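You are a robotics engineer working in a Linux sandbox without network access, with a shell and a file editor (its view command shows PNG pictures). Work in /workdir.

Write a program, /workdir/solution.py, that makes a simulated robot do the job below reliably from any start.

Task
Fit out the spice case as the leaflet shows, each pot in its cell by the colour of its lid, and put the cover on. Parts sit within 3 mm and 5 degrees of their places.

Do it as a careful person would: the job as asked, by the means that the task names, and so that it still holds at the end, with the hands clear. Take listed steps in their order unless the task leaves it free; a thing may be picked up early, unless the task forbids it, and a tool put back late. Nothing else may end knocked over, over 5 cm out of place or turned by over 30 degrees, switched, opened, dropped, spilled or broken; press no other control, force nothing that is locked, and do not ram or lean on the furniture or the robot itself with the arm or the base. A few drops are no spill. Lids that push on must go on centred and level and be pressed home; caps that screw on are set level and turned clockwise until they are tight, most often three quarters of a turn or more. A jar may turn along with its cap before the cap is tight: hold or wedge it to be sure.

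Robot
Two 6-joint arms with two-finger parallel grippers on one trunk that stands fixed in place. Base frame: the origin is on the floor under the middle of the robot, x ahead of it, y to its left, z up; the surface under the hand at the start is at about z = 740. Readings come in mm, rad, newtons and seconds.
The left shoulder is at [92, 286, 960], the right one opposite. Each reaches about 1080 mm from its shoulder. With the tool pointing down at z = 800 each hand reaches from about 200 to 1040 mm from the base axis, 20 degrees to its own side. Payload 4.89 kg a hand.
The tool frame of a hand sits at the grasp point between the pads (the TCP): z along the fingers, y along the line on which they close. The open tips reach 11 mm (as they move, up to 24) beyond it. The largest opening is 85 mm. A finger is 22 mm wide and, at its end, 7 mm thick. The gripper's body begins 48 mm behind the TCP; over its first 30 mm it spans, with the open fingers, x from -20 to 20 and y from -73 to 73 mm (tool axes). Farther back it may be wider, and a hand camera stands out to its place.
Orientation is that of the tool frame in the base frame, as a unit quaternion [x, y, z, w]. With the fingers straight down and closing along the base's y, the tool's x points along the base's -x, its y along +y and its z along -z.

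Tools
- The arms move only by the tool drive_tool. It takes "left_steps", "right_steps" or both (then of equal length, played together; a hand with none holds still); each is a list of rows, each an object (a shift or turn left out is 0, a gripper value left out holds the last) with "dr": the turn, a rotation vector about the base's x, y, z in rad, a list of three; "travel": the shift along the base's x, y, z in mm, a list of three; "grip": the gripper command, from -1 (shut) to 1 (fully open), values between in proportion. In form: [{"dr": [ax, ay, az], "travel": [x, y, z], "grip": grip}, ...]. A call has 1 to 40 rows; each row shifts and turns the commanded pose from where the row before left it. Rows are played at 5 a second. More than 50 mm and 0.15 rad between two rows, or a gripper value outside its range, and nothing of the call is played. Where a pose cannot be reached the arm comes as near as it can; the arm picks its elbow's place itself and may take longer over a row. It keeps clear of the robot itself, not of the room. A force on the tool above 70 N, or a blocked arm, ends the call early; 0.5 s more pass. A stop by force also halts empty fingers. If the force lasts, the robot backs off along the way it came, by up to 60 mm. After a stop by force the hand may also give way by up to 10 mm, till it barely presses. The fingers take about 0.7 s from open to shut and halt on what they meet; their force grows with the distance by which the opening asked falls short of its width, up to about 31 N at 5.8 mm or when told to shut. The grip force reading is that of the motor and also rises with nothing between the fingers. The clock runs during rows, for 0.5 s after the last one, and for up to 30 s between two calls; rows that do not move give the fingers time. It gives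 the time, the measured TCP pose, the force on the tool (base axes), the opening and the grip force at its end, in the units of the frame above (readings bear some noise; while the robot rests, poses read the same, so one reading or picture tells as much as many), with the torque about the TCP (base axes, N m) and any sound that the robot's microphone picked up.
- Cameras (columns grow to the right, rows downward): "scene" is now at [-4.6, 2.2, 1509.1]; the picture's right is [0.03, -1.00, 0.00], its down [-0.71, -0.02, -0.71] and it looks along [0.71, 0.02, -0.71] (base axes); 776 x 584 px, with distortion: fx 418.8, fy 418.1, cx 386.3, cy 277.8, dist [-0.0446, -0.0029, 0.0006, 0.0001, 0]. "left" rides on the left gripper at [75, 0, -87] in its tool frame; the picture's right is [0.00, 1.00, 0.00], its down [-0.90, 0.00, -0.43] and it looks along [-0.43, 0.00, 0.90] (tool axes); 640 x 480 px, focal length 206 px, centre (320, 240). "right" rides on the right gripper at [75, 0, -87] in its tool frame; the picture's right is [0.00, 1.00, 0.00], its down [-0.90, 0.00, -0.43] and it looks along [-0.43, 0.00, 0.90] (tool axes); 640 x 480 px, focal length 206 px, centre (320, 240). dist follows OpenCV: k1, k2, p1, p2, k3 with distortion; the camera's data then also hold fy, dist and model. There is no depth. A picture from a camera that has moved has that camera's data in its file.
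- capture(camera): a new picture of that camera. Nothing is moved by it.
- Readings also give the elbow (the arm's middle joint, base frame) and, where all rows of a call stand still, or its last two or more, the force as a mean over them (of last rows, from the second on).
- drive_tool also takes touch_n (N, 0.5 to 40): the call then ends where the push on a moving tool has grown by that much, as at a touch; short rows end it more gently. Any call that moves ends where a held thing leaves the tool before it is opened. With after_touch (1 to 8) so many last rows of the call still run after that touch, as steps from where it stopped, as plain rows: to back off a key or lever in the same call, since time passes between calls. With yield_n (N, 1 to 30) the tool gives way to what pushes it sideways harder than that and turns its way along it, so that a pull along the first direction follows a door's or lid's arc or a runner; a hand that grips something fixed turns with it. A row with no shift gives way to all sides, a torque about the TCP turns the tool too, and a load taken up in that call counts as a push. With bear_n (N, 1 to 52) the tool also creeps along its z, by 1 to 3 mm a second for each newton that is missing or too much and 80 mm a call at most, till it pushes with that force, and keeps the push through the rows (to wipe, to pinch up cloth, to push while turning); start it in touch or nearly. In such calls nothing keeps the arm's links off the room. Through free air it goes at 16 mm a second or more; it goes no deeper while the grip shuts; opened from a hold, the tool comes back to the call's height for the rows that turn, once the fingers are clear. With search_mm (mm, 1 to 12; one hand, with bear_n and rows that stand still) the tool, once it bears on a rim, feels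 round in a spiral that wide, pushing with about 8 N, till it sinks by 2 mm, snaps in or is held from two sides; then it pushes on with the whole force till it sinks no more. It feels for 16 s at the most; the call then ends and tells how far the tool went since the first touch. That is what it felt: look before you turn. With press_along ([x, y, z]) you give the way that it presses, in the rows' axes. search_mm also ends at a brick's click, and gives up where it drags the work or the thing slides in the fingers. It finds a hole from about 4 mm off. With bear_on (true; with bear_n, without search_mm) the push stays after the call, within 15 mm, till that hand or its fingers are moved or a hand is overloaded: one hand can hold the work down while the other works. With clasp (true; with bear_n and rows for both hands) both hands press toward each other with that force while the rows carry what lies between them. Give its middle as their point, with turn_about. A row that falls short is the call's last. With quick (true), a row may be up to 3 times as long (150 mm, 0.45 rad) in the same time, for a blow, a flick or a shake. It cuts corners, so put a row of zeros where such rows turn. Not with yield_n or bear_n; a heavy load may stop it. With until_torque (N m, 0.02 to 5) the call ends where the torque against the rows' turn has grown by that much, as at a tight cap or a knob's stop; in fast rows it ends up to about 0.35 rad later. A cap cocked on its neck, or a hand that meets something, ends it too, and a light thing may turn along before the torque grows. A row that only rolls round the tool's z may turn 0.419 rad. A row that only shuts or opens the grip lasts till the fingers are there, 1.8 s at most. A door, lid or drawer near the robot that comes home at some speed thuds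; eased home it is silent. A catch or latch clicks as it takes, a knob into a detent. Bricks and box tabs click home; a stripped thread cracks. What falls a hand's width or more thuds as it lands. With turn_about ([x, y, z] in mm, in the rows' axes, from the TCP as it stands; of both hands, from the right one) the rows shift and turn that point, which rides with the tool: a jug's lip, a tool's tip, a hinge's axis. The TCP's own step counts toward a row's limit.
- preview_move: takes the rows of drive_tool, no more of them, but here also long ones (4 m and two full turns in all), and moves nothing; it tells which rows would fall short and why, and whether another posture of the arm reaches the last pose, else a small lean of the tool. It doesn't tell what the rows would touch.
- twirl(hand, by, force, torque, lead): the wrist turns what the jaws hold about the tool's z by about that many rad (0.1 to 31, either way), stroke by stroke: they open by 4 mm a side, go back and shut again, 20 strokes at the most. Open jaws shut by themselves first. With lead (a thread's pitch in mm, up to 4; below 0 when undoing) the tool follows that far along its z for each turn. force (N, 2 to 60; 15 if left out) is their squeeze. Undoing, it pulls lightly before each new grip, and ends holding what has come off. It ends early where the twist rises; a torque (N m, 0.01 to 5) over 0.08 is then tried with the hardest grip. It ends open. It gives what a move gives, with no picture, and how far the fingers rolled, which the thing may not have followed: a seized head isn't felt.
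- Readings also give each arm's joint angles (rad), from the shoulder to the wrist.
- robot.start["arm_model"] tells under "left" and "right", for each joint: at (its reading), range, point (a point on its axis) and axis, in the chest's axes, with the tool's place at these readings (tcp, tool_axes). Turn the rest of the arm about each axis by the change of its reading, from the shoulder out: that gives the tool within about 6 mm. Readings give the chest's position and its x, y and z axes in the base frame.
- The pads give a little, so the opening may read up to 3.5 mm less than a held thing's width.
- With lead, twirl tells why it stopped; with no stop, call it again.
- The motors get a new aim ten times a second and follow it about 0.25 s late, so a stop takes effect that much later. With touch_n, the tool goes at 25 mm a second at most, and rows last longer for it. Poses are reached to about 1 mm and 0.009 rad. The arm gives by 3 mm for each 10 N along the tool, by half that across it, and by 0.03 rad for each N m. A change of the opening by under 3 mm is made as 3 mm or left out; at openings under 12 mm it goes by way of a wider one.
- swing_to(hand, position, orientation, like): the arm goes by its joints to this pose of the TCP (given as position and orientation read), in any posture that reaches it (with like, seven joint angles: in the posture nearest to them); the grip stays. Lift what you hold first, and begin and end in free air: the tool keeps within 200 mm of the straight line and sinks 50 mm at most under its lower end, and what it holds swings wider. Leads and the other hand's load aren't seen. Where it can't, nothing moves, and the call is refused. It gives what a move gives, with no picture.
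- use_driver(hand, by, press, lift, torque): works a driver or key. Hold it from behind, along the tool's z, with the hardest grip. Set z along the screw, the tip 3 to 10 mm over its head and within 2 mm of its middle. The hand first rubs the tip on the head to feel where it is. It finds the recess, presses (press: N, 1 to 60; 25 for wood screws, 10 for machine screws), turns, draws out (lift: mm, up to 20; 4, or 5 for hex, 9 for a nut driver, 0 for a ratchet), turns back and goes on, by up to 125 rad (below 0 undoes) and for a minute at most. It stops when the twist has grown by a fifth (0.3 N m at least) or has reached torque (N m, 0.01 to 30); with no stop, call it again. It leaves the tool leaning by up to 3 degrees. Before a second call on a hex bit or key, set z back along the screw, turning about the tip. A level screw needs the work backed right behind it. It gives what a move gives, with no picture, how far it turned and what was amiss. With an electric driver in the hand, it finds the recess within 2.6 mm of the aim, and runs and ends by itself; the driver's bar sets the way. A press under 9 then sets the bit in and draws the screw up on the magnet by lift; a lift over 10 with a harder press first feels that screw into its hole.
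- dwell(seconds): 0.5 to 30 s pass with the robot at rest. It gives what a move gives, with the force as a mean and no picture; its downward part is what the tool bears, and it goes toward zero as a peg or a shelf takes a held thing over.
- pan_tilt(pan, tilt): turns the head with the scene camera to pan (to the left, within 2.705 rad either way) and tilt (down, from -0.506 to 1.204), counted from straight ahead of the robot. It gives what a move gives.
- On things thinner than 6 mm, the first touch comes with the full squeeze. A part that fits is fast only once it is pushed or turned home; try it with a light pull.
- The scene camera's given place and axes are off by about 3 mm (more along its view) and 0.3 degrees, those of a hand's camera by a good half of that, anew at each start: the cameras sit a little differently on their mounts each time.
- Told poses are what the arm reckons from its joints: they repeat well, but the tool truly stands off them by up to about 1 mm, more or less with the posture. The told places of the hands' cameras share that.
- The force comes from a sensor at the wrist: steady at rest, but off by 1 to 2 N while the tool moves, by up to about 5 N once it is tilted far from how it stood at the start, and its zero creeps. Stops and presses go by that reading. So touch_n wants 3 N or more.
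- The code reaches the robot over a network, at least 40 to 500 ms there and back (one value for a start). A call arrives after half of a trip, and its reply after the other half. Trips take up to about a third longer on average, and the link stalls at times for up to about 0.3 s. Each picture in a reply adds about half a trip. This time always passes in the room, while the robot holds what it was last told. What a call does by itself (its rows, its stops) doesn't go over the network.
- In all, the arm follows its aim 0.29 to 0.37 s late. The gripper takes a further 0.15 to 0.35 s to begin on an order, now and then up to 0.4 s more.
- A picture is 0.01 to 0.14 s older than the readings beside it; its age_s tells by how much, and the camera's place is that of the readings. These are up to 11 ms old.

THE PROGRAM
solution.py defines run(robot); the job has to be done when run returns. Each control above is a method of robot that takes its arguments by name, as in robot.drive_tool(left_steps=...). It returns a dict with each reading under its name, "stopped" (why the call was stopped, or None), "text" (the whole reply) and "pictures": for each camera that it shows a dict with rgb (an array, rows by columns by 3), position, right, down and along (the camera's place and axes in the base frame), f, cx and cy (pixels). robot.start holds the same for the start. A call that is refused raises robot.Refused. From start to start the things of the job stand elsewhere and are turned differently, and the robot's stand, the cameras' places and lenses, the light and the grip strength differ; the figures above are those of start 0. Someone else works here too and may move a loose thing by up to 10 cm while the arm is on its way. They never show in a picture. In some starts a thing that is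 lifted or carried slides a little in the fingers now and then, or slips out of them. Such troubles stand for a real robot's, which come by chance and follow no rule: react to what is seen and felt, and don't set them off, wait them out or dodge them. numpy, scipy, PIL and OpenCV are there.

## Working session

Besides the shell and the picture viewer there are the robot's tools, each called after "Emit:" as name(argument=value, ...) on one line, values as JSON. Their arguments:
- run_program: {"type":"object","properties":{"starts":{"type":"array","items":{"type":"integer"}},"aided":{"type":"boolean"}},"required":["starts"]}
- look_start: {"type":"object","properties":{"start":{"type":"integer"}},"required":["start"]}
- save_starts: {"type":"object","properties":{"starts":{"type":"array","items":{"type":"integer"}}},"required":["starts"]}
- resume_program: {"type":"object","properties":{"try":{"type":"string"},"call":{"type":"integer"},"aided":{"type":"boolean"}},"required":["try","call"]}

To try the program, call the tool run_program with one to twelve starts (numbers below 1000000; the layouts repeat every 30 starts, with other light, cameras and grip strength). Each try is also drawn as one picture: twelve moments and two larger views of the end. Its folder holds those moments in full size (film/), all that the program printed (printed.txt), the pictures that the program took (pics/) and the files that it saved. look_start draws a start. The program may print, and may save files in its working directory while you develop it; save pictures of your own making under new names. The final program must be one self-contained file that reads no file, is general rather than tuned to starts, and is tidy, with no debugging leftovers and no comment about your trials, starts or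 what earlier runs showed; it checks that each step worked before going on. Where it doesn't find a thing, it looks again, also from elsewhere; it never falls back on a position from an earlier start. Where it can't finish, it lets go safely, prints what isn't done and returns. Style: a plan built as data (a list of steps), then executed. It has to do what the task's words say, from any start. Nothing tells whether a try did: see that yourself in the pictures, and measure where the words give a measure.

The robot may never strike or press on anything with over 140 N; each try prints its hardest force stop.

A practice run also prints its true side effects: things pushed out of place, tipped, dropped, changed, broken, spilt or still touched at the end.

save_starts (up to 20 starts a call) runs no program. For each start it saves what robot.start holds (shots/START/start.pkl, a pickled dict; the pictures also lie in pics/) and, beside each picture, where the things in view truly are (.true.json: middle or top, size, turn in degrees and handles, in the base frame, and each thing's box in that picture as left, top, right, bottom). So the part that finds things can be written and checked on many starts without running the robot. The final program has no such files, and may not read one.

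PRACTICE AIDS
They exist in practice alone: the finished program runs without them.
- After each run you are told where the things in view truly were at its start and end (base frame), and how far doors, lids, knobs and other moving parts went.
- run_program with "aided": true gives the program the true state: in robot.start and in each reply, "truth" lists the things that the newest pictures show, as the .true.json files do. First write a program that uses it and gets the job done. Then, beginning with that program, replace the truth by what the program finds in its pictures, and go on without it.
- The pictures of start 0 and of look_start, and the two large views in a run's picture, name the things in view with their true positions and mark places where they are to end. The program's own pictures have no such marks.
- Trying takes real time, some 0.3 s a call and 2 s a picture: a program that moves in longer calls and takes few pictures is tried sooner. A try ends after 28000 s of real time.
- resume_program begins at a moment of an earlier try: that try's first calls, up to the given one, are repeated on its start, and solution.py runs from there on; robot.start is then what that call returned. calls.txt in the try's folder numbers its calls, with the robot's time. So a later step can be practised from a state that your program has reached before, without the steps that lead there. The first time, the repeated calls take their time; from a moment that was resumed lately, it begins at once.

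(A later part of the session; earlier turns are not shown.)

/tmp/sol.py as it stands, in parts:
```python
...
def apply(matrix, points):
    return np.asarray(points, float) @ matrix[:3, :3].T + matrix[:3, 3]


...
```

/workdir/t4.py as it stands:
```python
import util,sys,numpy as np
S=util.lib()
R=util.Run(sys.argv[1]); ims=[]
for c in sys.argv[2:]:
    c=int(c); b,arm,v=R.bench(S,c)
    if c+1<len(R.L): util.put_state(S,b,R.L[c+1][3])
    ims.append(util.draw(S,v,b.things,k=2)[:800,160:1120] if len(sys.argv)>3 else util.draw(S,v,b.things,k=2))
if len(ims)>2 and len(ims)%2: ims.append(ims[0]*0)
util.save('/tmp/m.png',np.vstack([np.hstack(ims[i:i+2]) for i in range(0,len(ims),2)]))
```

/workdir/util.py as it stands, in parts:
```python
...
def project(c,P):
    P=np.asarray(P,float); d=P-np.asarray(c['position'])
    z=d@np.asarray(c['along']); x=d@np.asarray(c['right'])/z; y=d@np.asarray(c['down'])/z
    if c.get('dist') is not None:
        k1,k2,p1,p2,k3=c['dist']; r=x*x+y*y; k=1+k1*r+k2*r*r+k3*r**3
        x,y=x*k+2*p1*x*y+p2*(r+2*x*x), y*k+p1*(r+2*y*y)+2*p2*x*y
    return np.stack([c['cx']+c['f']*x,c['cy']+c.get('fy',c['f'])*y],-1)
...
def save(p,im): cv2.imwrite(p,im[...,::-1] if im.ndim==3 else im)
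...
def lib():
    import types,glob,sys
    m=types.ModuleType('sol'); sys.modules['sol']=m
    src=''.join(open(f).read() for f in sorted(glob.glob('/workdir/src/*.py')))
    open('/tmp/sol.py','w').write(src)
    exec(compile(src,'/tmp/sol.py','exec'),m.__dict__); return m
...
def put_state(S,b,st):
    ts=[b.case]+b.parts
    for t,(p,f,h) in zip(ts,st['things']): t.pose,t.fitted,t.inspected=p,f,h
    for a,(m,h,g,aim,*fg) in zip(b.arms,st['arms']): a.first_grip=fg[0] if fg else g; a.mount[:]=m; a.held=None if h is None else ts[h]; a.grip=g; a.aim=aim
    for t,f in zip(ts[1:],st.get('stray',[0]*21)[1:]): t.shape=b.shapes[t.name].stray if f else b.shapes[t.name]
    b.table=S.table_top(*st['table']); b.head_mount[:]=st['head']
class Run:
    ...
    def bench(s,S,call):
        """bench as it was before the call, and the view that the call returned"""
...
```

View /tmp/m.png

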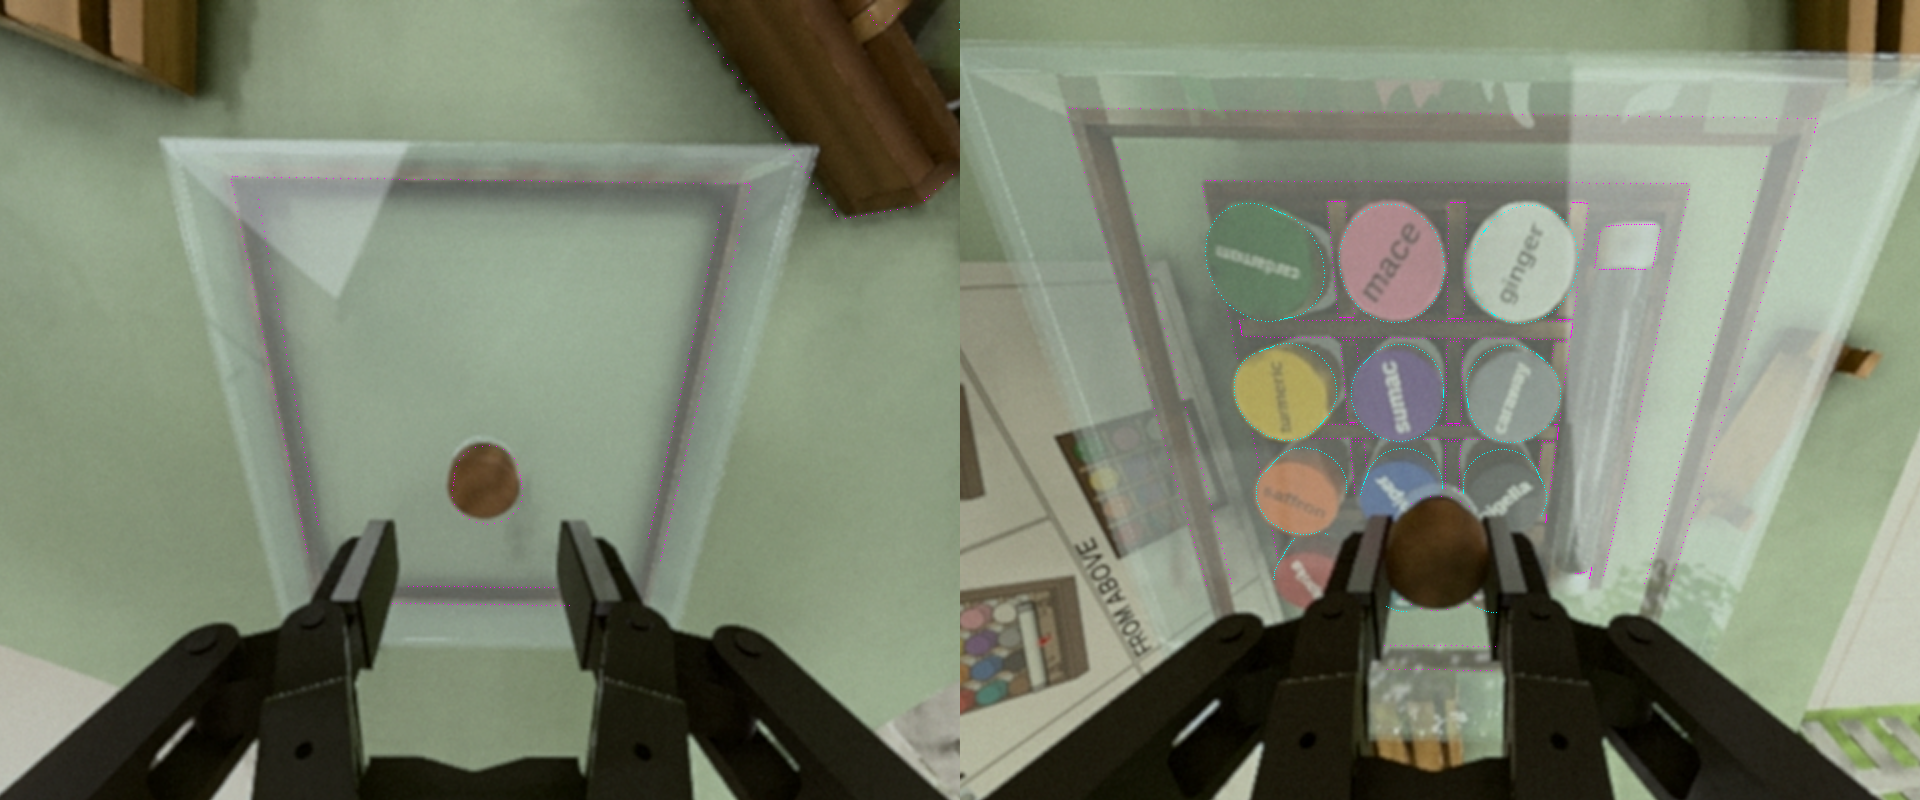

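Emit:
run_program(starts=[0,10,15,16,18,13], aided=true)

```text
start 0: the program ran to its end; ended at 940 s after 488 calls; force stops 0; side effects: none; picture: runs/024_start0/film.png
truly, at the start (base frame, mm): spice case middle [785.0, 26.0, 766.0], turned 175.0 degrees; long divider middle [853.0, 312.0, 776.0], turned -98.0 degrees; long divider middle [885.0, 308.0, 776.0], turned -98.0 degrees; long divider middle [917.0, 303.0, 776.0], turned -98.0 degrees; short divider middle [563.0, -172.0, 776.0], turned -92.0 degrees; short divider middle [595.0, -173.0, 776.0], turned -92.0 degrees; short divider middle [627.0, -175.0, 776.0], turned -92.0 degrees; paprika pot middle [752.0, 317.0, 773.0], turned 96.0 degrees; saffron pot middle [794.0, 547.0, 773.0], turned 108.0 degrees; turmeric pot middle [571.0, 307.0, 773.0], turned -81.0 degrees; cardamom pot middle [659.0, 547.0, 773.0], turned 85.0 degrees; fennel pot middle [588.0, 378.0, 773.0], turned 11.0 degrees; juniper pot middle [680.0, 213.0, 773.0], turned -81.0 degrees; sumac pot middle [668.0, 384.0, 773.0], turned -132.0 degrees; mace pot middle [676.0, 467.0, 773.0], turned -115.0 degrees; clove pot middle [580.0, 223.0, 773.0], turned -53.0 degrees
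truly, at the end (base frame, mm): spice case middle [785.0, 26.0, 766.0], turned 175.0 degrees; long divider middle [781.0, -21.0, 766.0], turned 175.0 degrees; long divider middle [786.0, 31.0, 766.0], turned 175.0 degrees; long divider middle [791.0, 84.0, 766.0], turned 175.0 degrees; short divider middle [837.0, 2.0, 766.0], turned -95.0 degrees; short divider middle [784.0, 7.0, 766.0], turned -95.0 degrees; short divider middle [731.0, 12.0, 766.0], turned -95.0 degrees; paprika pot middle [857.0, -54.0, 781.0], turned 46.0 degrees; saffron pot middle [806.0, -50.0, 781.0], turned 42.0 degrees; turmeric pot middle [752.0, -46.0, 781.0], turned -45.0 degrees; cardamom pot middle [700.0, -41.0, 781.0], turned 5.0 degrees; fennel pot middle [863.0, -2.0, 781.0], turned -55.0 degrees; juniper pot middle [810.0, 3.0, 781.0], turned -72.0 degrees; sumac pot middle [758.0, 7.0, 781.0], turned 162.0 degrees; mace pot middle [705.0, 12.0, 781.0], turned 179.0 degrees; clove pot middle [869.0, 50.0, 781.0], turned -103.0 degrees

start 10: the program ran to its end; ended at 1176 s after 584 calls; force stops 0; side effects: none; picture: runs/024_start10/film.png
truly, at the start (base frame, mm): spice case middle [723.0, -142.0, 766.0], turned -70.0 degrees; long divider middle [791.0, 205.0, 776.0], turned -116.0 degrees; long divider middle [820.0, 191.0, 776.0], turned -116.0 degrees; long divider middle [848.0, 176.0, 776.0], turned -116.0 degrees; short divider middle [526.0, -391.0, 776.0], turned -106.0 degrees; short divider middle [557.0, -400.0, 776.0], turned -106.0 degrees; short divider middle [588.0, -409.0, 776.0], turned -106.0 degrees; paprika pot middle [702.0, 155.0, 773.0], turned -94.0 degrees; saffron pot middle [837.0, 358.0, 773.0], turned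 124.0 degrees; turmeric pot middle [548.0, 167.0, 773.0], turned -80.0 degrees; cardamom pot middle [517.0, 363.0, 773.0], turned -3.0 degrees; fennel pot middle [553.0, 244.0, 773.0], turned 71.0 degrees; juniper pot middle [607.0, 85.0, 773.0], turned -108.0 degrees; sumac pot middle [626.0, 290.0, 773.0], turned -12.0 degrees; mace pot middle [703.0, 355.0, 773.0], turned 118.0 degrees; clove pot middle [519.0, 77.0, 773.0], turned 15.0 degrees
truly, at the end (base frame, mm): spice case middle [723.0, -142.0, 766.0], turned -70.0 degrees; long divider middle [768.0, -126.0, 766.0], turned 110.0 degrees; long divider middle [718.0, -144.0, 766.0], turned 110.0 degrees; long divider middle [668.0, -162.0, 766.0], turned 110.0 degrees; short divider middle [723.0, -86.0, 766.0], turned 20.0 degrees; short divider middle [741.0, -136.0, 766.0], turned 20.0 degrees; short divider middle [759.0, -185.0, 766.0], turned 21.0 degrees; paprika pot middle [765.0, -43.0, 781.0], turned -104.0 degrees; saffron pot middle [784.0, -92.0, 781.0], turned 99.0 degrees; turmeric pot middle [802.0, -141.0, 781.0], turned -150.0 degrees; cardamom pot middle [820.0, -192.0, 781.0], turned -72.0 degrees; fennel pot middle [715.0, -61.0, 781.0], turned 46.0 degrees; juniper pot middle [734.0, -110.0, 781.0], turned -118.0 degrees; sumac pot middle [752.0, -160.0, 781.0], turned -35.0 degrees; mace pot middle [771.0, -210.0, 781.0], turned 33.0 degrees; clove pot middle [666.0, -79.0, 781.0], turned 20.0 degrees

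start 15: the program ran to its end; ended at 1261 s after 566 calls; force stops 0; side effects: none; picture: runs/024_start15/film.png
truly, at the start (base frame, mm): spice case middle [716.0, -38.0, 766.0], turned -84.0 degrees; long divider middle [736.0, 298.0, 776.0], turned -104.0 degrees; long divider middle [767.0, 290.0, 776.0], turned -104.0 degrees; long divider middle [798.0, 283.0, 776.0], turned -104.0 degrees; short divider middle [498.0, -304.0, 776.0], turned -97.0 degrees; short divider middle [530.0, -308.0, 776.0], turned -97.0 degrees; short divider middle [561.0, -313.0, 776.0], turned -97.0 degrees; paprika pot middle [660.0, 295.0, 773.0], turned -86.0 degrees; saffron pot middle [879.0, 434.0, 773.0], turned -136.0 degrees; turmeric pot middle [485.0, 215.0, 773.0], turned -154.0 degrees; cardamom pot middle [469.0, 396.0, 773.0], turned -93.0 degrees; fennel pot middle [476.0, 330.0, 773.0], turned -89.0 degrees; juniper pot middle [574.0, 203.0, 773.0], turned 175.0 degrees; sumac pot middle [562.0, 363.0, 773.0], turned 152.0 degrees; mace pot middle [685.0, 456.0, 773.0], turned 48.0 degrees; clove pot middle [500.0, 120.0, 773.0], turned -36.0 degrees
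truly, at the end (base frame, mm): spice case middle [716.0, -38.0, 766.0], turned -84.0 degrees; long divider middle [763.0, -33.0, 766.0], turned 96.0 degrees; long divider middle [711.0, -39.0, 766.0], turned 96.0 degrees; long divider middle [658.0, -45.0, 766.0], turned 96.0 degrees; short divider middle [730.0, 16.0, 766.0], turned 6.0 degrees; short divider middle [735.0, -36.0, 766.0], turned 6.0 degrees; short divider middle [740.0, -89.0, 766.0], turned 6.0 degrees; paprika pot middle [781.0, 49.0, 781.0], turned -170.0 degrees; saffron pot middle [788.0, -4.0, 781.0], turned 170.0 degrees; turmeric pot middle [793.0, -57.0, 781.0], turned -178.0 degrees; cardamom pot middle [799.0, -110.0, 781.0], turned -175.0 degrees; fennel pot middle [729.0, 42.0, 781.0], turned -128.0 degrees; juniper pot middle [735.0, -9.0, 781.0], turned 150.0 degrees; sumac pot middle [740.0, -62.0, 781.0], turned 98.0 degrees; mace pot middle [745.0, -115.0, 781.0], turned -6.0 degrees; clove pot middle [676.0, 37.0, 781.0], turned -60.0 degrees

start 16: the program ran to its end; ended at 3432 s after 1476 calls; force stops 0; side effects: none; picture: runs/024_start16/film.png
truly, at the start (base frame, mm): spice case middle [830.0, 24.0, 766.0], turned 84.0 degrees; long divider middle [867.0, 296.0, 776.0], turned -96.0 degrees; long divider middle [898.0, 293.0, 776.0], turned -96.0 degrees; long divider middle [930.0, 290.0, 776.0], turned -96.0 degrees; short divider middle [636.0, -226.0, 776.0], turned -68.0 degrees; short divider middle [666.0, -214.0, 776.0], turned -68.0 degrees; short divider middle [696.0, -203.0, 776.0], turned -68.0 degrees; paprika pot middle [776.0, 320.0, 773.0], turned -86.0 degrees; saffron pot middle [815.0, 475.0, 773.0], turned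 8.0 degrees; turmeric pot middle [639.0, 300.0, 773.0], turned -102.0 degrees; cardamom pot middle [764.0, 539.0, 773.0], turned -94.0 degrees; fennel pot middle [629.0, 414.0, 773.0], turned -97.0 degrees; juniper pot middle [720.0, 212.0, 773.0], turned -99.0 degrees; sumac pot middle [699.0, 448.0, 773.0], turned 157.0 degrees; mace pot middle [665.0, 572.0, 773.0], turned -162.0 degrees; clove pot middle [637.0, 211.0, 773.0], turned -119.0 degrees
truly, at the end (base frame, mm): spice case middle [830.0, 24.0, 766.0], turned 84.0 degrees; long divider middle [783.0, 28.0, 766.0], turned 84.0 degrees; long divider middle [836.0, 23.0, 766.0], turned 84.0 degrees; long divider middle [889.0, 17.0, 766.0], turned 84.0 degrees; short divider middle [807.0, -27.0, 766.0], turned 174.0 degrees; short divider middle [812.0, 25.0, 766.0], turned 174.0 degrees; short divider middle [818.0, 78.0, 766.0], turned 174.0 degrees; paprika pot middle [749.0, -48.0, 781.0], turned -133.0 degrees; saffron pot middle [755.0, 4.0, 781.0], turned -60.0 degrees; turmeric pot middle [760.0, 57.0, 781.0], turned -158.0 degrees; cardamom pot middle [765.0, 110.0, 781.0], turned -160.0 degrees; fennel pot middle [802.0, -54.0, 781.0], turned -163.0 degrees; juniper pot middle [807.0, -1.0, 781.0], turned -150.0 degrees; sumac pot middle [813.0, 51.0, 781.0], turned 91.0 degrees; mace pot middle [818.0, 104.0, 781.0], turned 117.0 degrees; clove pot middle [854.0, -59.0, 781.0], turned -125.0 degrees

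start 18: the program ran to its end; ended at 1241 s after 598 calls; force stops 0; side effects: none; picture: runs/024_start18/film.png
truly, at the start (base frame, mm): spice case middle [712.0, -72.0, 766.0], turned -105.0 degrees; long divider middle [808.0, 245.0, 776.0], turned -84.0 degrees; long divider middle [840.0, 248.0, 776.0], turned -84.0 degrees; long divider middle [871.0, 252.0, 776.0], turned -84.0 degrees; short divider middle [580.0, -375.0, 776.0], turned -104.0 degrees; short divider middle [611.0, -383.0, 776.0], turned -104.0 degrees; short divider middle [642.0, -391.0, 776.0], turned -104.0 degrees; paprika pot middle [742.0, 227.0, 773.0], turned 93.0 degrees; saffron pot middle [745.0, 452.0, 773.0], turned -25.0 degrees; turmeric pot middle [518.0, 197.0, 773.0], turned 1.0 degrees; cardamom pot middle [508.0, 360.0, 773.0], turned -26.0 degrees; fennel pot middle [525.0, 286.0, 773.0], turned 33.0 degrees; juniper pot middle [592.0, 111.0, 773.0], turned -90.0 degrees; sumac pot middle [633.0, 336.0, 773.0], turned -95.0 degrees; mace pot middle [576.0, 459.0, 773.0], turned -131.0 degrees; clove pot middle [507.0, 121.0, 773.0], turned 60.0 degrees
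truly, at the end (base frame, mm): spice case middle [712.0, -72.0, 766.0], turned -105.0 degrees; long divider middle [758.0, -84.0, 766.0], turned -105.0 degrees; long divider middle [707.0, -70.0, 766.0], turned -105.0 degrees; long divider middle [656.0, -57.0, 766.0], turned -105.0 degrees; short divider middle [744.0, -25.0, 766.0], turned -15.0 degrees; short divider middle [730.0, -77.0, 766.0], turned -15.0 degrees; short divider middle [717.0, -128.0, 766.0], turned -15.0 degrees; paprika pot middle [805.0, -15.0, 781.0], turned 37.0 degrees; saffron pot middle [791.0, -65.0, 781.0], turned -100.0 degrees; turmeric pot middle [777.0, -117.0, 781.0], turned -14.0 degrees; cardamom pot middle [763.0, -168.0, 781.0], turned -38.0 degrees; fennel pot middle [754.0, 0.0, 781.0], turned 18.0 degrees; juniper pot middle [740.0, -52.0, 781.0], turned -91.0 degrees; sumac pot middle [726.0, -103.0, 781.0], turned -158.0 degrees; mace pot middle [713.0, -154.0, 781.0], turned 141.0 degrees; clove pot middle [703.0, 13.0, 781.0], turned 45.0 degrees

start 13: the program ran to its end; ended at 1061 s after 478 calls; force stops 0; side effects: none; picture: runs/024_start13/film.png
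truly, at the start (base frame, mm): spice case middle [651.0, -161.0, 766.0], turned -94.0 degrees; long divider middle [741.0, 142.0, 776.0], turned -82.0 degrees; long divider middle [773.0, 147.0, 776.0], turned -82.0 degrees; long divider middle [805.0, 151.0, 776.0], turned -82.0 degrees; short divider middle [472.0, -492.0, 776.0], turned -86.0 degrees; short divider middle [504.0, -489.0, 776.0], turned -86.0 degrees; short divider middle [536.0, -487.0, 776.0], turned -86.0 degrees; paprika pot middle [660.0, 116.0, 773.0], turned -96.0 degrees; saffron pot middle [758.0, 315.0, 773.0], turned -168.0 degrees; turmeric pot middle [494.0, 95.0, 773.0], turned -73.0 degrees; cardamom pot middle [472.0, 322.0, 773.0], turned -130.0 degrees; fennel pot middle [474.0, 191.0, 773.0], turned -95.0 degrees; juniper pot middle [559.0, 21.0, 773.0], turned -96.0 degrees; sumac pot middle [560.0, 187.0, 773.0], turned -73.0 degrees; mace pot middle [621.0, 279.0, 773.0], turned 170.0 degrees; clove pot middle [485.0, 17.0, 773.0], turned 106.0 degrees
truly, at the end (base frame, mm): spice case middle [651.0, -161.0, 766.0], turned -94.0 degrees; long divider middle [698.0, -165.0, 766.0], turned -94.0 degrees; long divider middle [646.0, -160.0, 766.0], turned -94.0 degrees; long divider middle [593.0, -157.0, 766.0], turned -94.0 degrees; short divider middle [674.0, -110.0, 766.0], turned -4.0 degrees; short divider middle [670.0, -162.0, 766.0], turned -4.0 degrees; short divider middle [666.0, -215.0, 766.0], turned -4.0 degrees; paprika pot middle [731.0, -87.0, 781.0], turned -100.0 degrees; saffron pot middle [727.0, -141.0, 781.0], turned 143.0 degrees; turmeric pot middle [723.0, -193.0, 781.0], turned -78.0 degrees; cardamom pot middle [719.0, -245.0, 781.0],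 turned -134.0 degrees; fennel pot middle [677.0, -84.0, 781.0], turned -130.0 degrees; juniper pot middle [673.0, -137.0, 781.0], turned -115.0 degrees; sumac pot middle [670.0, -190.0, 781.0], turned -108.0 degrees; mace pot middle [665.0, -242.0, 781.0], turned 121.0 degrees; clove pot middle [625.0, -80.0, 781.0], turned 86.0 degrees
```

```bash
cd /workdir; python3 sum.py 24 | grep -v '^   \.\.$' | cut -c1-240
```

```text
== 024_start0
c249 yellow pot  L
  c Trouble with the yellow pot: the fingers did not get hold of it.  
  c260 TRUTH turmeric pot [627. 342. 773.] -78.0 tilt 0  
  c279 STRAYS yellow pot [570. 306.] 0.63 (631.29 344.04 736.92 | -143.23 4.6 0.1) [0.63, 0.62, 0.6, 0.59]  
c466 cover  R c475 held[-3.7 0.6 0.3|-0.1 -0.1] gap-0.3 seat[-0.5 -0.1 -0.8|-0.0 0.0 s0.89]
  c The case is fitted out and covered.  
  c488 END real 780 cpu 56 seated 20 [c488 p130 t940] END
== 024_start10
c92 long divider  L catch3+ c123 held[0.9 0.1 0.2|-0.1 -2.1] gap0.3 seat[-0.9 -0.0 1.0|0.1 0.0 s0.98]
c143 short divider  R
  c156 TRUTH short divider [723. -85. 833.] 20.0 tilt 0  
   .. c156 held[-1.0 -0.1 -20.0|-0.4 0.0] gap-0.5 seat[-0.2 0.2 0.1|0.3 -0.0 s1.00]
c173 short divider  R gap2.3 c201 held[-2.1 0.0 -6.6|0.0 2.9] gap-0.1 seat[-0.2 -0.1 0.5|0.2 0.0 s1.00]
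c218 short divider  R
  c228 TEXT ['stopped in row 9 (right hand): the held thing left the tool; the commanded pose is now the measured one']  
  c Trouble with the short divider: the short divider slipped out of the fingers.  
  c231 TRUTH short divider [ 563. -391.  772.] -122.0 tilt 90  
  c250 STRAYS short divider [ 587. -410.] 0.53 (576.64 -404.05 770.40 | 58.00 0.5 -90.2) [0.53, 0.53, 0.52, 0.42]  
  c250 FALLEN short divider (561.37 -394.55 766.34 | 58.00 0.5 -0.2) None  
c250 short divider  R
  c256 TEXT hand over  
   .. relay c265 held[2.8 -0.5 -0.0|-0.2 -0.0] gap-0.8 R catch2+ gap0.0 seat[-0.5 0.0 0.3|0.2 0.0 s1.00]
c416 purple pot  L(tilt -5,0)
  c424 TRUTH sumac pot [ 751. -160.  864.] -35.0 tilt 0  
   .. c424 held[-1.1 0.0 -4.2|-0.0 -0.3] gap0.4 seat[-0.9 -0.3 3.0|-0.1 0.1 s0.80]
c464 brown pot  L gap0.2 seat[1.4 -0.8 1.5|-0.4 -0.0 s0.45]
c541 tube  L c554 held[-0.1 -0.2 0.7|0.1 -6.5] c557 held[-1.3 -0.3 -3.2|-0.1 4.0] gap-0.5 seat[0.8 -0.6 1.2|0.2 0.0 s0.92]
c565 cover  R gap0.1 seat[-1.2 0.5 -0.5|-0.1 -0.1 s0.89]
  c The case is fitted out and covered.  
  c584 END real 1036 cpu 76 seated 20 [c584 p147 t1176] EN
== 024_start13
c35 long divider  L catch3- c66 held[-0.7 -0.1 0.1|0.1 2.4] gap0.2 seat[0.1 -0.4 0.6|0.6 -0.0 s0.98]
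c421 tube  L c435 held[-3.1 -0.2 0.1|0.1 0.0] gap-1.8 seat[-0.1 -0.5 0.4|-0.1 0.0 s0.96]
c445 cover  R c454 held[-3.3 0.9 0.6|-0.4 -0.2] c457 held[3.5 0.3 -0.2|0.0 0.1] gap7.6 c465 held[-3.1 1.6 2.1|-0.1 0.1] c468 held[3.0 -1.0 -2.1|0.1 -0.1] gap-1.7 seat[-1.3 -0.7 -3.4|-0.1 -0.8 s0.73]
  c The case is fitted out and covered.  
  c478 END real 871 cpu 43 seated 20 [c478 p127 t1061] EN
== 024_start15
c64 long divider  L
  c74 TEXT ['stopped in row 9 (left hand): the held thing left the tool; the commanded pose is now the measured one']  
  c Trouble with the long divider: the long divider slipped out of the fingers.  
  c77 TRUTH long divider [776. 289. 779.] -104.0 tilt 39  
  c96 STRAYS long divider [767. 290.] 0.14 (768.69 289.03 776.48 | -101.18 -2.0 -54.4) [0.14]  
c96 long divider 
  c110 STRAYS long divider [780. 287.] 0.13 (745.63 232.17 763.91 | -104.20 -0.4 -93.8) [0.12, 0.11, 0.1]  
  c116 STRAYS long divider [763. 228.] 0.21 (774.41 341.26 763.72 | -104.02 -0.2 -96.6) [0.2, 0.18, 0.16, 0.16]  
  c122 STRAYS long divider [791. 337.] 0.10 (806.86 341.12 785.05 | 76.11 0.1 -125.4) []  
   .. L
  c Trouble with the long divider: the fingers met something on their way.  
  c150 STRAYS long divider [780. 287.]  []  
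  c156 STRAYS long divider [798. 283.]  []  
c156 long divider  L
  c168 TRUTH long divider [793. 284. 776.] -104.0 tilt 0  
c375 green pot  L(tilt -5,0)
  c383 TRUTH cardamom pot [ 798. -110.  864.] -175.0 tilt 0  
   .. c383 held[0.5 -0.1 -4.8|0.0 -0.3] gap0.8 seat[-0.7 0.3 2.2|-0.3 -0.0 s0.61]
c407 blue pot  L
  c415 TRUTH juniper pot [733.  -9. 863.] 150.0 tilt 0  
   .. c415 held[0.0 -0.2 -5.2|-0.0 -0.1] gap-0.0 seat[0.5 0.4 -0.1|-0.0 -0.0 s0.78]
c503 white pot  L MOVED L gap1.3 seat[-0.1 -0.2 2.2|-0.1 0.0 s0.82]
c523 tube  L c537 held[-1.3 0.2 1.6|0.2 -2.6] c540 held[-1.0 -0.3 -3.5|-0.2 2.5] gap-0.4 seat[-0.0 -0.5 0.5|-0.2 0.0 s0.94]
c545 cover  R c554 held[-3.7 -0.4 0.7|0.2 0.1] gap-0.2 seat[-0.4 -0.1 -0.4|-0.1 -0.0 s0.78]
  c The case is fitted out and covered.  
  c566 END real 1149 cpu 205 seated 20 [c566 p165 t1261] EN
== 024_start16
  c42 STRAYS yellow pot [646. 319.] 0.54 (632.27 313.61 741.14 | -59.94 14.8 0.1) [0.53, 0.51, 0.48, 0.48]  
  c42 FALLEN yellow pot (646.62 288.73 767.70 | -60.24 -75.2 0.3) None  
c42 long divider  L c54 held[0.3 0.2 -3.5|-0.1 -0.8] gap0.0 seat[0.0 0.1 0.4|0.0 -0.0 s0.98]
c203 short divider  L gap2.9 gap0.0 seat[-0.1 0.4 0.9|-0.2 -0.0 s0.99]
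c245 red pot  L c253 held[-0.5 0.2 -3.9|0.0 0.1] gap-0.3 seat[-0.1 0.1 0.6|0.0 0.2 s0.72]
c261 orange pot  L
  c267 TEXT ['stopped in row 5 (left hand): the held thing left the tool; the commanded pose is now the measured one']  
  c Trouble with the orange pot: the orange pot slipped out of the fingers.  
  c289 STRAYS yellow pot [647. 289.] 0.48 (637.41 295.92 738.46 | 64.82 5.5 0.0) [0.47, 0.44, 0.39, 0.38]  
c289 orange pot  L
  c297 TRUTH saffron pot [753.   4. 864.] -60.0 tilt 0  
   .. c297 held[-0.1 0.1 -5.8|-0.0 0.0] gap1.1 seat[-0.2 0.7 1.7|0.1 0.2 s0.78]
c456 white pot  L c467 held[1.2 -0.1 -2.8|-0.0 -0.2] gap2.0 seat[-0.3 0.5 3.4|-0.0 -0.0 s0.88]
c473 tube  L relay gap0.0 R
  c Trouble with the tube: no tube is in sight.  
  c520 STRAYS tube [683. 173.] 0.11 (685.39 168.74 741.56 | 89.95 -2.2 -0.0) [0.11, 0.11, 0.11, 0.1]  
c520 tube  R relay gap-0.5 R relay gap1.1 R relay c571 held[0.4 0.2 1.9|-0.1 -5.4] gap1.6 R relay gap0.1 R relay gap-0.6 R relay gap-0.6 R relay gap-0.3 R relay gap0.9 R relay gap0.3 R relay gap-0.8
  c Trouble with the tube: the tube does not stay where it is seen.  
c725 tube  R relay gap-0.4 R relay c757 held[-0.4 -0.8 -5.0|-0.6 0.8] gap-3.3 R relay gap-0.3 R relay gap1.4 R
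  c Trouble with the tube: no tube is in sight.  
  c830 STRAYS tube [695. 185.] 0.11 (693.62 187.21 741.84 | 88.96 -2.3 0.0) [0.11, 0.11, 0.1, 0.1]  
  c830 tube None [0.09]  
c830 tube 
  c Trouble with the tube: no tube is in sight.  
  c852 STRAYS tube [695. 185.] 0.12 (693.10 187.39 741.61 | 88.79 -2.2 0.0) [0.12, 0.1, 0.1, 0.1]  
  c852 tube None [0.08]  
c852 tube 
  c Trouble with the tube: no tube is in sight.  
  c874 STRAYS tube [695. 185.] 0.12 (693.48 187.31 741.85 | 89.04 -2.1 0.1) [0.12, 0.12, 0.12, 0.12]  
c874 tube  L relay c886 held[8.2 1.1 -12.7|-0.4 -2.0] gap-6.4 R
  c903 TEXT ['stopped in row 6 (right hand): the held thing left the tool; the commanded pose is now the measured one']  
  c Trouble with the tube: the tube slipped out of the fingers.  
  c926 STRAYS tube [631. 218.] 0.12 (630.30 219.10 740.94 | 91.85 -2.4 0.0) [0.12, 0.11, 0.11, 0.1]  
c926 tube  R relay gap-0.6 R relay gap-0.5 R relay c977 held[0.2 0.5 1.4|-0.3 -5.0] gap0.7 R relay gap-0.8 R relay c1015 held[-0.2 0.6 -0.4|-0.5 -3.8] gap5.1 relay c1021 held[-2.1 0.1 -11.0|1.1 5.6] gap-6.3 L relay c1040 held[-2.9 -0.2 -0.0
  c Trouble with the tube: the tube does not stay where it is seen.  
  c1153 STRAYS tube [631. 217.]  []  
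c1153 tube  R relay c1166 held[1.2 0.3 1.2|-0.2 -3.2] gap4.4 R relay c1185 held[2.0 -0.6 1.9|0.2 -4.9] relay c1190 held[-2.1 0.1 -7.6|-0.2 4.3] gap-4.8 L relay c1209 held[9.5 0.8 -22.7|-0.4 -2.4] gap-6.5 R relay c1228 held[0.9 -0.2 -1.2|-0.
  c Trouble with the tube: the tube does not stay where it is seen.  
c1363 tube  L relay gap1.2 R relay gap0.4 R
  c Trouble with the tube: no tube is in sight.  
  c1430 STRAYS tube [692. 164.] 0.12 (696.05 163.14 741.78 | 90.20 -2.4 0.0) [0.12, 0.11, 0.11]  
c1430 tube  R relay c1443 held[-3.4 1.5 -0.0|0.7 0.0] gap0.1 R relay gap0.6 R
  c Trouble with the tube: no tube is in sight.  
  c Not done: tube, cover  
  c1476 END real 2639 cpu 395 seated 18 [c1476 p390 t3432] E
== 024_start18
c165 short divider 
  c Trouble with the short divider: the short divider is not where it was.  
  c191 STRAYS short divider [ 610. -383.]  []  
c231 short divider 
  c Trouble with the short divider: the short divider is not where it was.  
  c257 STRAYS short divider [ 641. -391.] 0.11 (606.18 -360.10 736.76 | 75.74 -0.9 -24.1) []  
  c263 STRAYS short divider [ 595. -358.]  []  
  c270 STRAYS red pot [742. 227.] 0.64 (744.05 227.23 737.78 | 176.47 1.7 -0.0) [0.64, 0.51, 0.5, 0.47]  
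c419 pink pot  L
  c425 TEXT ['stopped in row 8 (left hand): the held thing left the tool; the commanded pose is now the measured one']  
  c Trouble with the pink pot: the pink pot slipped out of the fingers.  
  c428 TRUTH mace pot [565. 512. 761.] -169.0 tilt 90  
  c447 STRAYS pink pot [576. 458.] 0.70 (571.32 478.56 764.49 | -69.46 85.5 -170.5) [0.7, 0.65, 0.65, 0.33]  
  c453 STRAYS pink pot [566. 509.] 0.67 (571.77 478.37 762.75 | -69.34 88.4 -170.7) [0.66, 0.66, 0.44, 0.43]  
  c453 FALLEN pink pot (565.30 510.71 740.00 | 101.31 0.0 0.0) None  
c577 cover  R c586 held[-3.5 -0.4 -3.1|-0.8 0.0] gap0.3 seat[-0.6 -0.1 0.1|0.2 0.1 s0.59]
  c The case is fitted out and covered.  
  c598 END real 1060 cpu 132 seated 20 [c598 p169 t1241] EN
```

```bash
cd /workdir; ls runs/024_start16/pics | wc -l; awk '/^\[c(47[3-9]|4[89][0-9]|5[0-5][0-9]) /' runs/024_start16/printed.txt | cut -c1-200
```

```text
786
[c473 p127 t949]   case change (-0.00 0.33 -0.22 | -0.01 -0.0 0.0) sup 0.74 True
[c473 p127 t949]   seat white pot True (-0.33 0.49 3.44 | 0.00 -0.0 -0.0) sup 0.88 looks 1
[c473 p127 t949] STEP tube (0.00 -79.50 39.00 | 0.00 0.0 0.0)
[c477 p129 t955]   confirm tube (647.83 32.23 751.89 | 111.69 0.0 -0.0) moved (-0.34 -1.41 0.82 | 0.08 0.0 -0.0) [0.25, 0.22]
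[c477 p129 t955]   pick left cost -18.8 (0.00 0.00 31.00 | 180.00 0.0 0.0) 0.0 0.0
[c479 p130 t960]   confirm tube (647.69 34.07 751.84 | 111.62 0.9 -0.0) moved (1.77 -0.56 -0.05 | -0.07 0.9 -0.0) [0.25, 0.22]
[c482 p130 t967]   picked True 24.2 34.7
[c483 p130 t969]   set down (691.04 171.83 740.00 | -90.00 0.0 0.0)
[c485 p131 t972]   held change (-0.68 2.03 -0.06 | -0.90 -0.0 0.0) sup 0.36 0.44 24.2 at (693.19 171.81 835.62 | -90.96 0.3 0.3)
[c488 p131 t980]   lowered () (0.52 0.39 0.00 | -0.01 -0.3 0.4) [-0.6 -0.   0.9] [ 0.01 -0.2  -0.01]
[c495 p133 t993]   confirm tube (680.07 174.19 751.87 | -92.04 0.0 -0.0) moved (-2.82 -11.27 11.96 | -2.03 0.3 -0.4) [0.19, 0.17]
[c495 p133 t993]   pick right cost -18.7 (0.00 0.00 31.00 | 180.00 0.0 0.0) 0.0 0.0
[c498 p134 t1003]   ! confirm the tube is not where it was sup 0.19
[c498 p134 t1003]   ! pick_up the tube is not where it was sup 0.19
[c498 p134 t1003]   ! carry_out no tube is in sight sup 0.19
[c514 p141 t1032]   case change (-0.77 0.75 0.22 | 0.12 -0.0 0.0) sup 0.90 True
[c520 p144 t1051] STRAYS tube [683. 173.] 0.11 (685.39 168.74 741.56 | 89.95 -2.2 -0.0) [0.11, 0.11, 0.11, 0.1]
[c520 p144 t1051] strays tube [683. 173.]  []
[c520 p144 t1051] strays tube [931.  56.]  []
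[c520 p144 t1051] survey cpu 35.3
[c520 p144 t1051]      tube (682.67 169.58 739.07 | 88.37 -0.0 0.0) [0.16, 0.1, 0.09, 0.08]
[c520 p144 t1051]      cover (928.57 -320.11 739.54 | 52.88 -0.0 -0.0) [0.33]
[c520 p144 t1051] STEP tube (0.00 -79.50 39.00 | 0.00 0.0 0.0)
[c524 p146 t1087]   confirm tube (686.01 168.41 739.82 | 88.82 -0.0 0.0) moved (-1.07 -3.36 0.75 | 0.44 0.0 -0.0) [0.23]
[c524 p146 t1087]   pick right cost -17.4 (40.00 0.00 31.00 | 0.00 0.0 0.0) 0.0 0.0
[c527 p147 t1097]   confirm tube (684.62 167.76 739.70 | 89.82 -0.3 -0.0) moved (-0.68 1.38 -0.12 | 1.00 -0.3 -0.0) [0.23]
[c530 p147 t1104]   picked True 23.8 35.2
[c531 p147 t1106]   set down (627.04 211.83 740.00 | 90.00 0.0 0.0)
[c533 p148 t1109]   held change (-1.30 0.54 0.01 | 0.21 -0.0 -0.0) sup 0.41 0.49 23.8 at (627.30 212.98 834.85 | 90.30 -0.5 -0.1)
[c536 p148 t1117]   lowered () (2.68 -0.53 -0.52 | 0.29 -0.6 -0.1) [ 0.9  1.4 -0.6] [-0.2   0.09  0.03]
[c543 p150 t1131]   confirm tube (629.21 216.97 740.55 | 90.07 0.0 0.0) moved (2.46 -1.66 1.04 | -0.22 0.6 0.1) [0.19]
[c543 p150 t1131]   pick right cost -18.7 (0.00 0.00 31.00 | 0.00 0.0 0.0) 0.0 0.0
[c546 p151 t1141]   confirm tube (629.85 215.48 740.74 | 89.46 -1.4 0.0) moved (-1.49 -0.64 0.19 | -0.61 -1.4 0.0) [0.19]
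[c549 p151 t1148]   picked True 24.2 35.1
[c550 p151 t1150]   set down (691.04 183.83 740.00 | 90.00 0.0 0.0)
[c552 p152 t1153]   held change (0.33 0.41 0.09 | 0.02 0.0 0.0) sup 0.56 0.65 24.2 at (690.59 186.90 835.48 | 90.29 -0.4 0.1)
[c555 p152 t1160]   lowered () (2.65 -1.00 1.14 | 0.34 -1.0 -0.1) [1.5 0.9 0.4] [-0.15  0.08  0.03]
```

```bash
cd /workdir && rm -f /tmp/m.png; python3 t4.py 24:16 479 485 495 524 && python3 -c "
import cv2; im=cv2.imread('/tmp/m.png'); cv2.imwrite('/tmp/m.png',cv2.resize(im,None,fx=0.8,fy=0.8,interpolation=cv2.INTER_AREA))"
```

```text
(no output)
```

View /tmp/m.png

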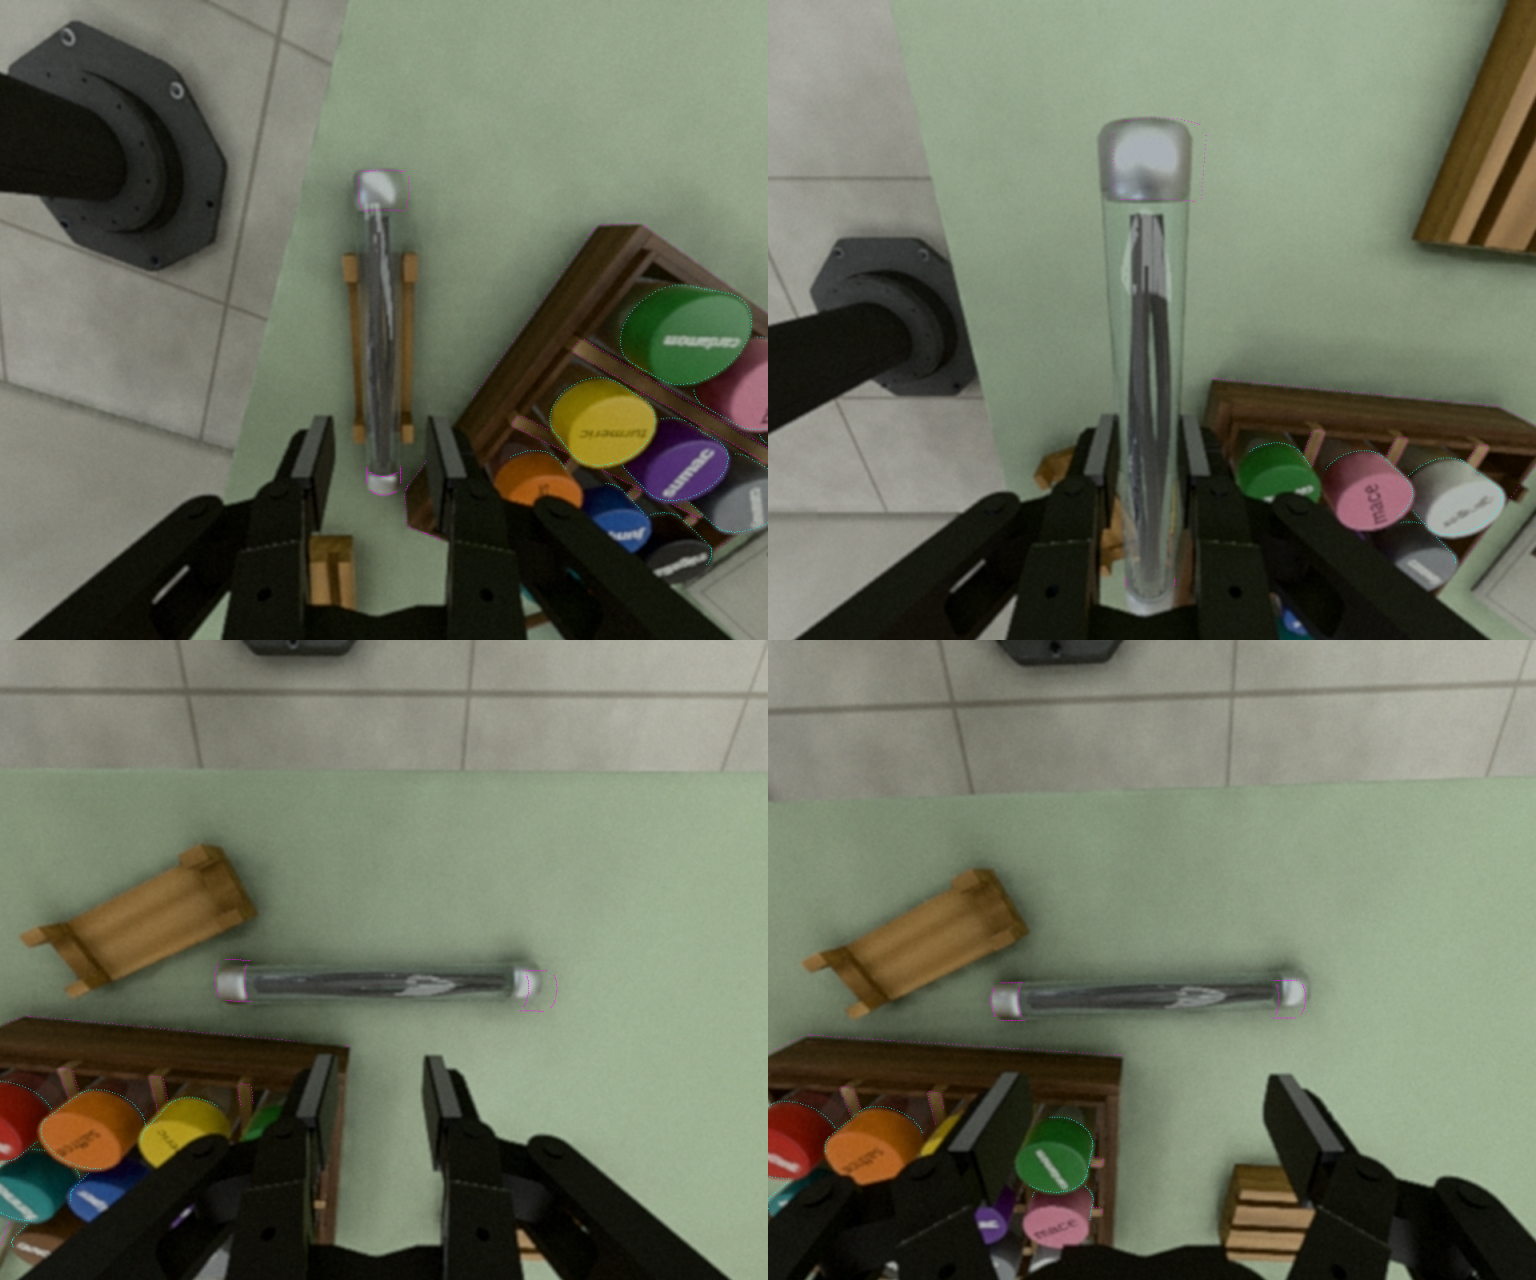

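```bash
cd /workdir && cat > t25.py <<'E'
"""collect tube / cover views"""
import util,sys,re,glob,pickle,numpy as np
S=util.lib()
def collect(name,runs):
    out=[]
    for rn in runs:
        R=util.Run(rn); on=False; n=0
        for l in open(R.dir+'/printed.txt'):
            m=re.match(r'\[c(\d+) p\d+ t\d+\] +(.*)',l)
            if not m: continue
            c,t=int(m[1]),m[2]
            if t.startswith('STEP'): on=name in t
            if on and c in R.pic and t.startswith(('confirm','held change','seat','! confirm')) and n<8:
                out.append((rn,c,t.replace('! ','').split()[0])); n+=1
    return out
RUNS=['23:3','23:14','23:17','23:19','24:0','24:10','24:13','24:15','24:16','24:18']
if __name__=='__main__':
    import cv2
    rows=[]
    for rn in RUNS:
        R=util.Run(rn); row=[]
        for _,c,k in collect('tube',[rn])[:5]:
            b,arm,v=R.bench(S,c); util.put_state(S,b,R.L[c+1][3]); t=b.parts[-2]
            if t.pose is None: util.put_state(S,b,R.L[c][3])
            ends=sorted((-87,87),key=lambda x:np.linalg.norm(S.apply(t.pose,(x,0,12))-v.eye))
            for x in ends:
                p=S.apply(t.pose,(x,0,12)); u=v.project(p); r=int(206*24/S.apply(np.linalg.inv(v.camera),p)[2])
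                crop=cv2.getRectSubPix(np.float32(v.rgb),(2*r,2*r),tuple(map(float,u)))
                row.append(cv2.resize(np.clip(crop*np.array([140,155,130]),0,255).astype(np.uint8),(130,130),interpolation=cv2.INTER_CUBIC))
        rows.append(np.hstack(row))
    util.save('/tmp/m.png',np.vstack(rows))
E
rm -f /tmp/m.png; python3 t25.py
```

```text
(no output)
```

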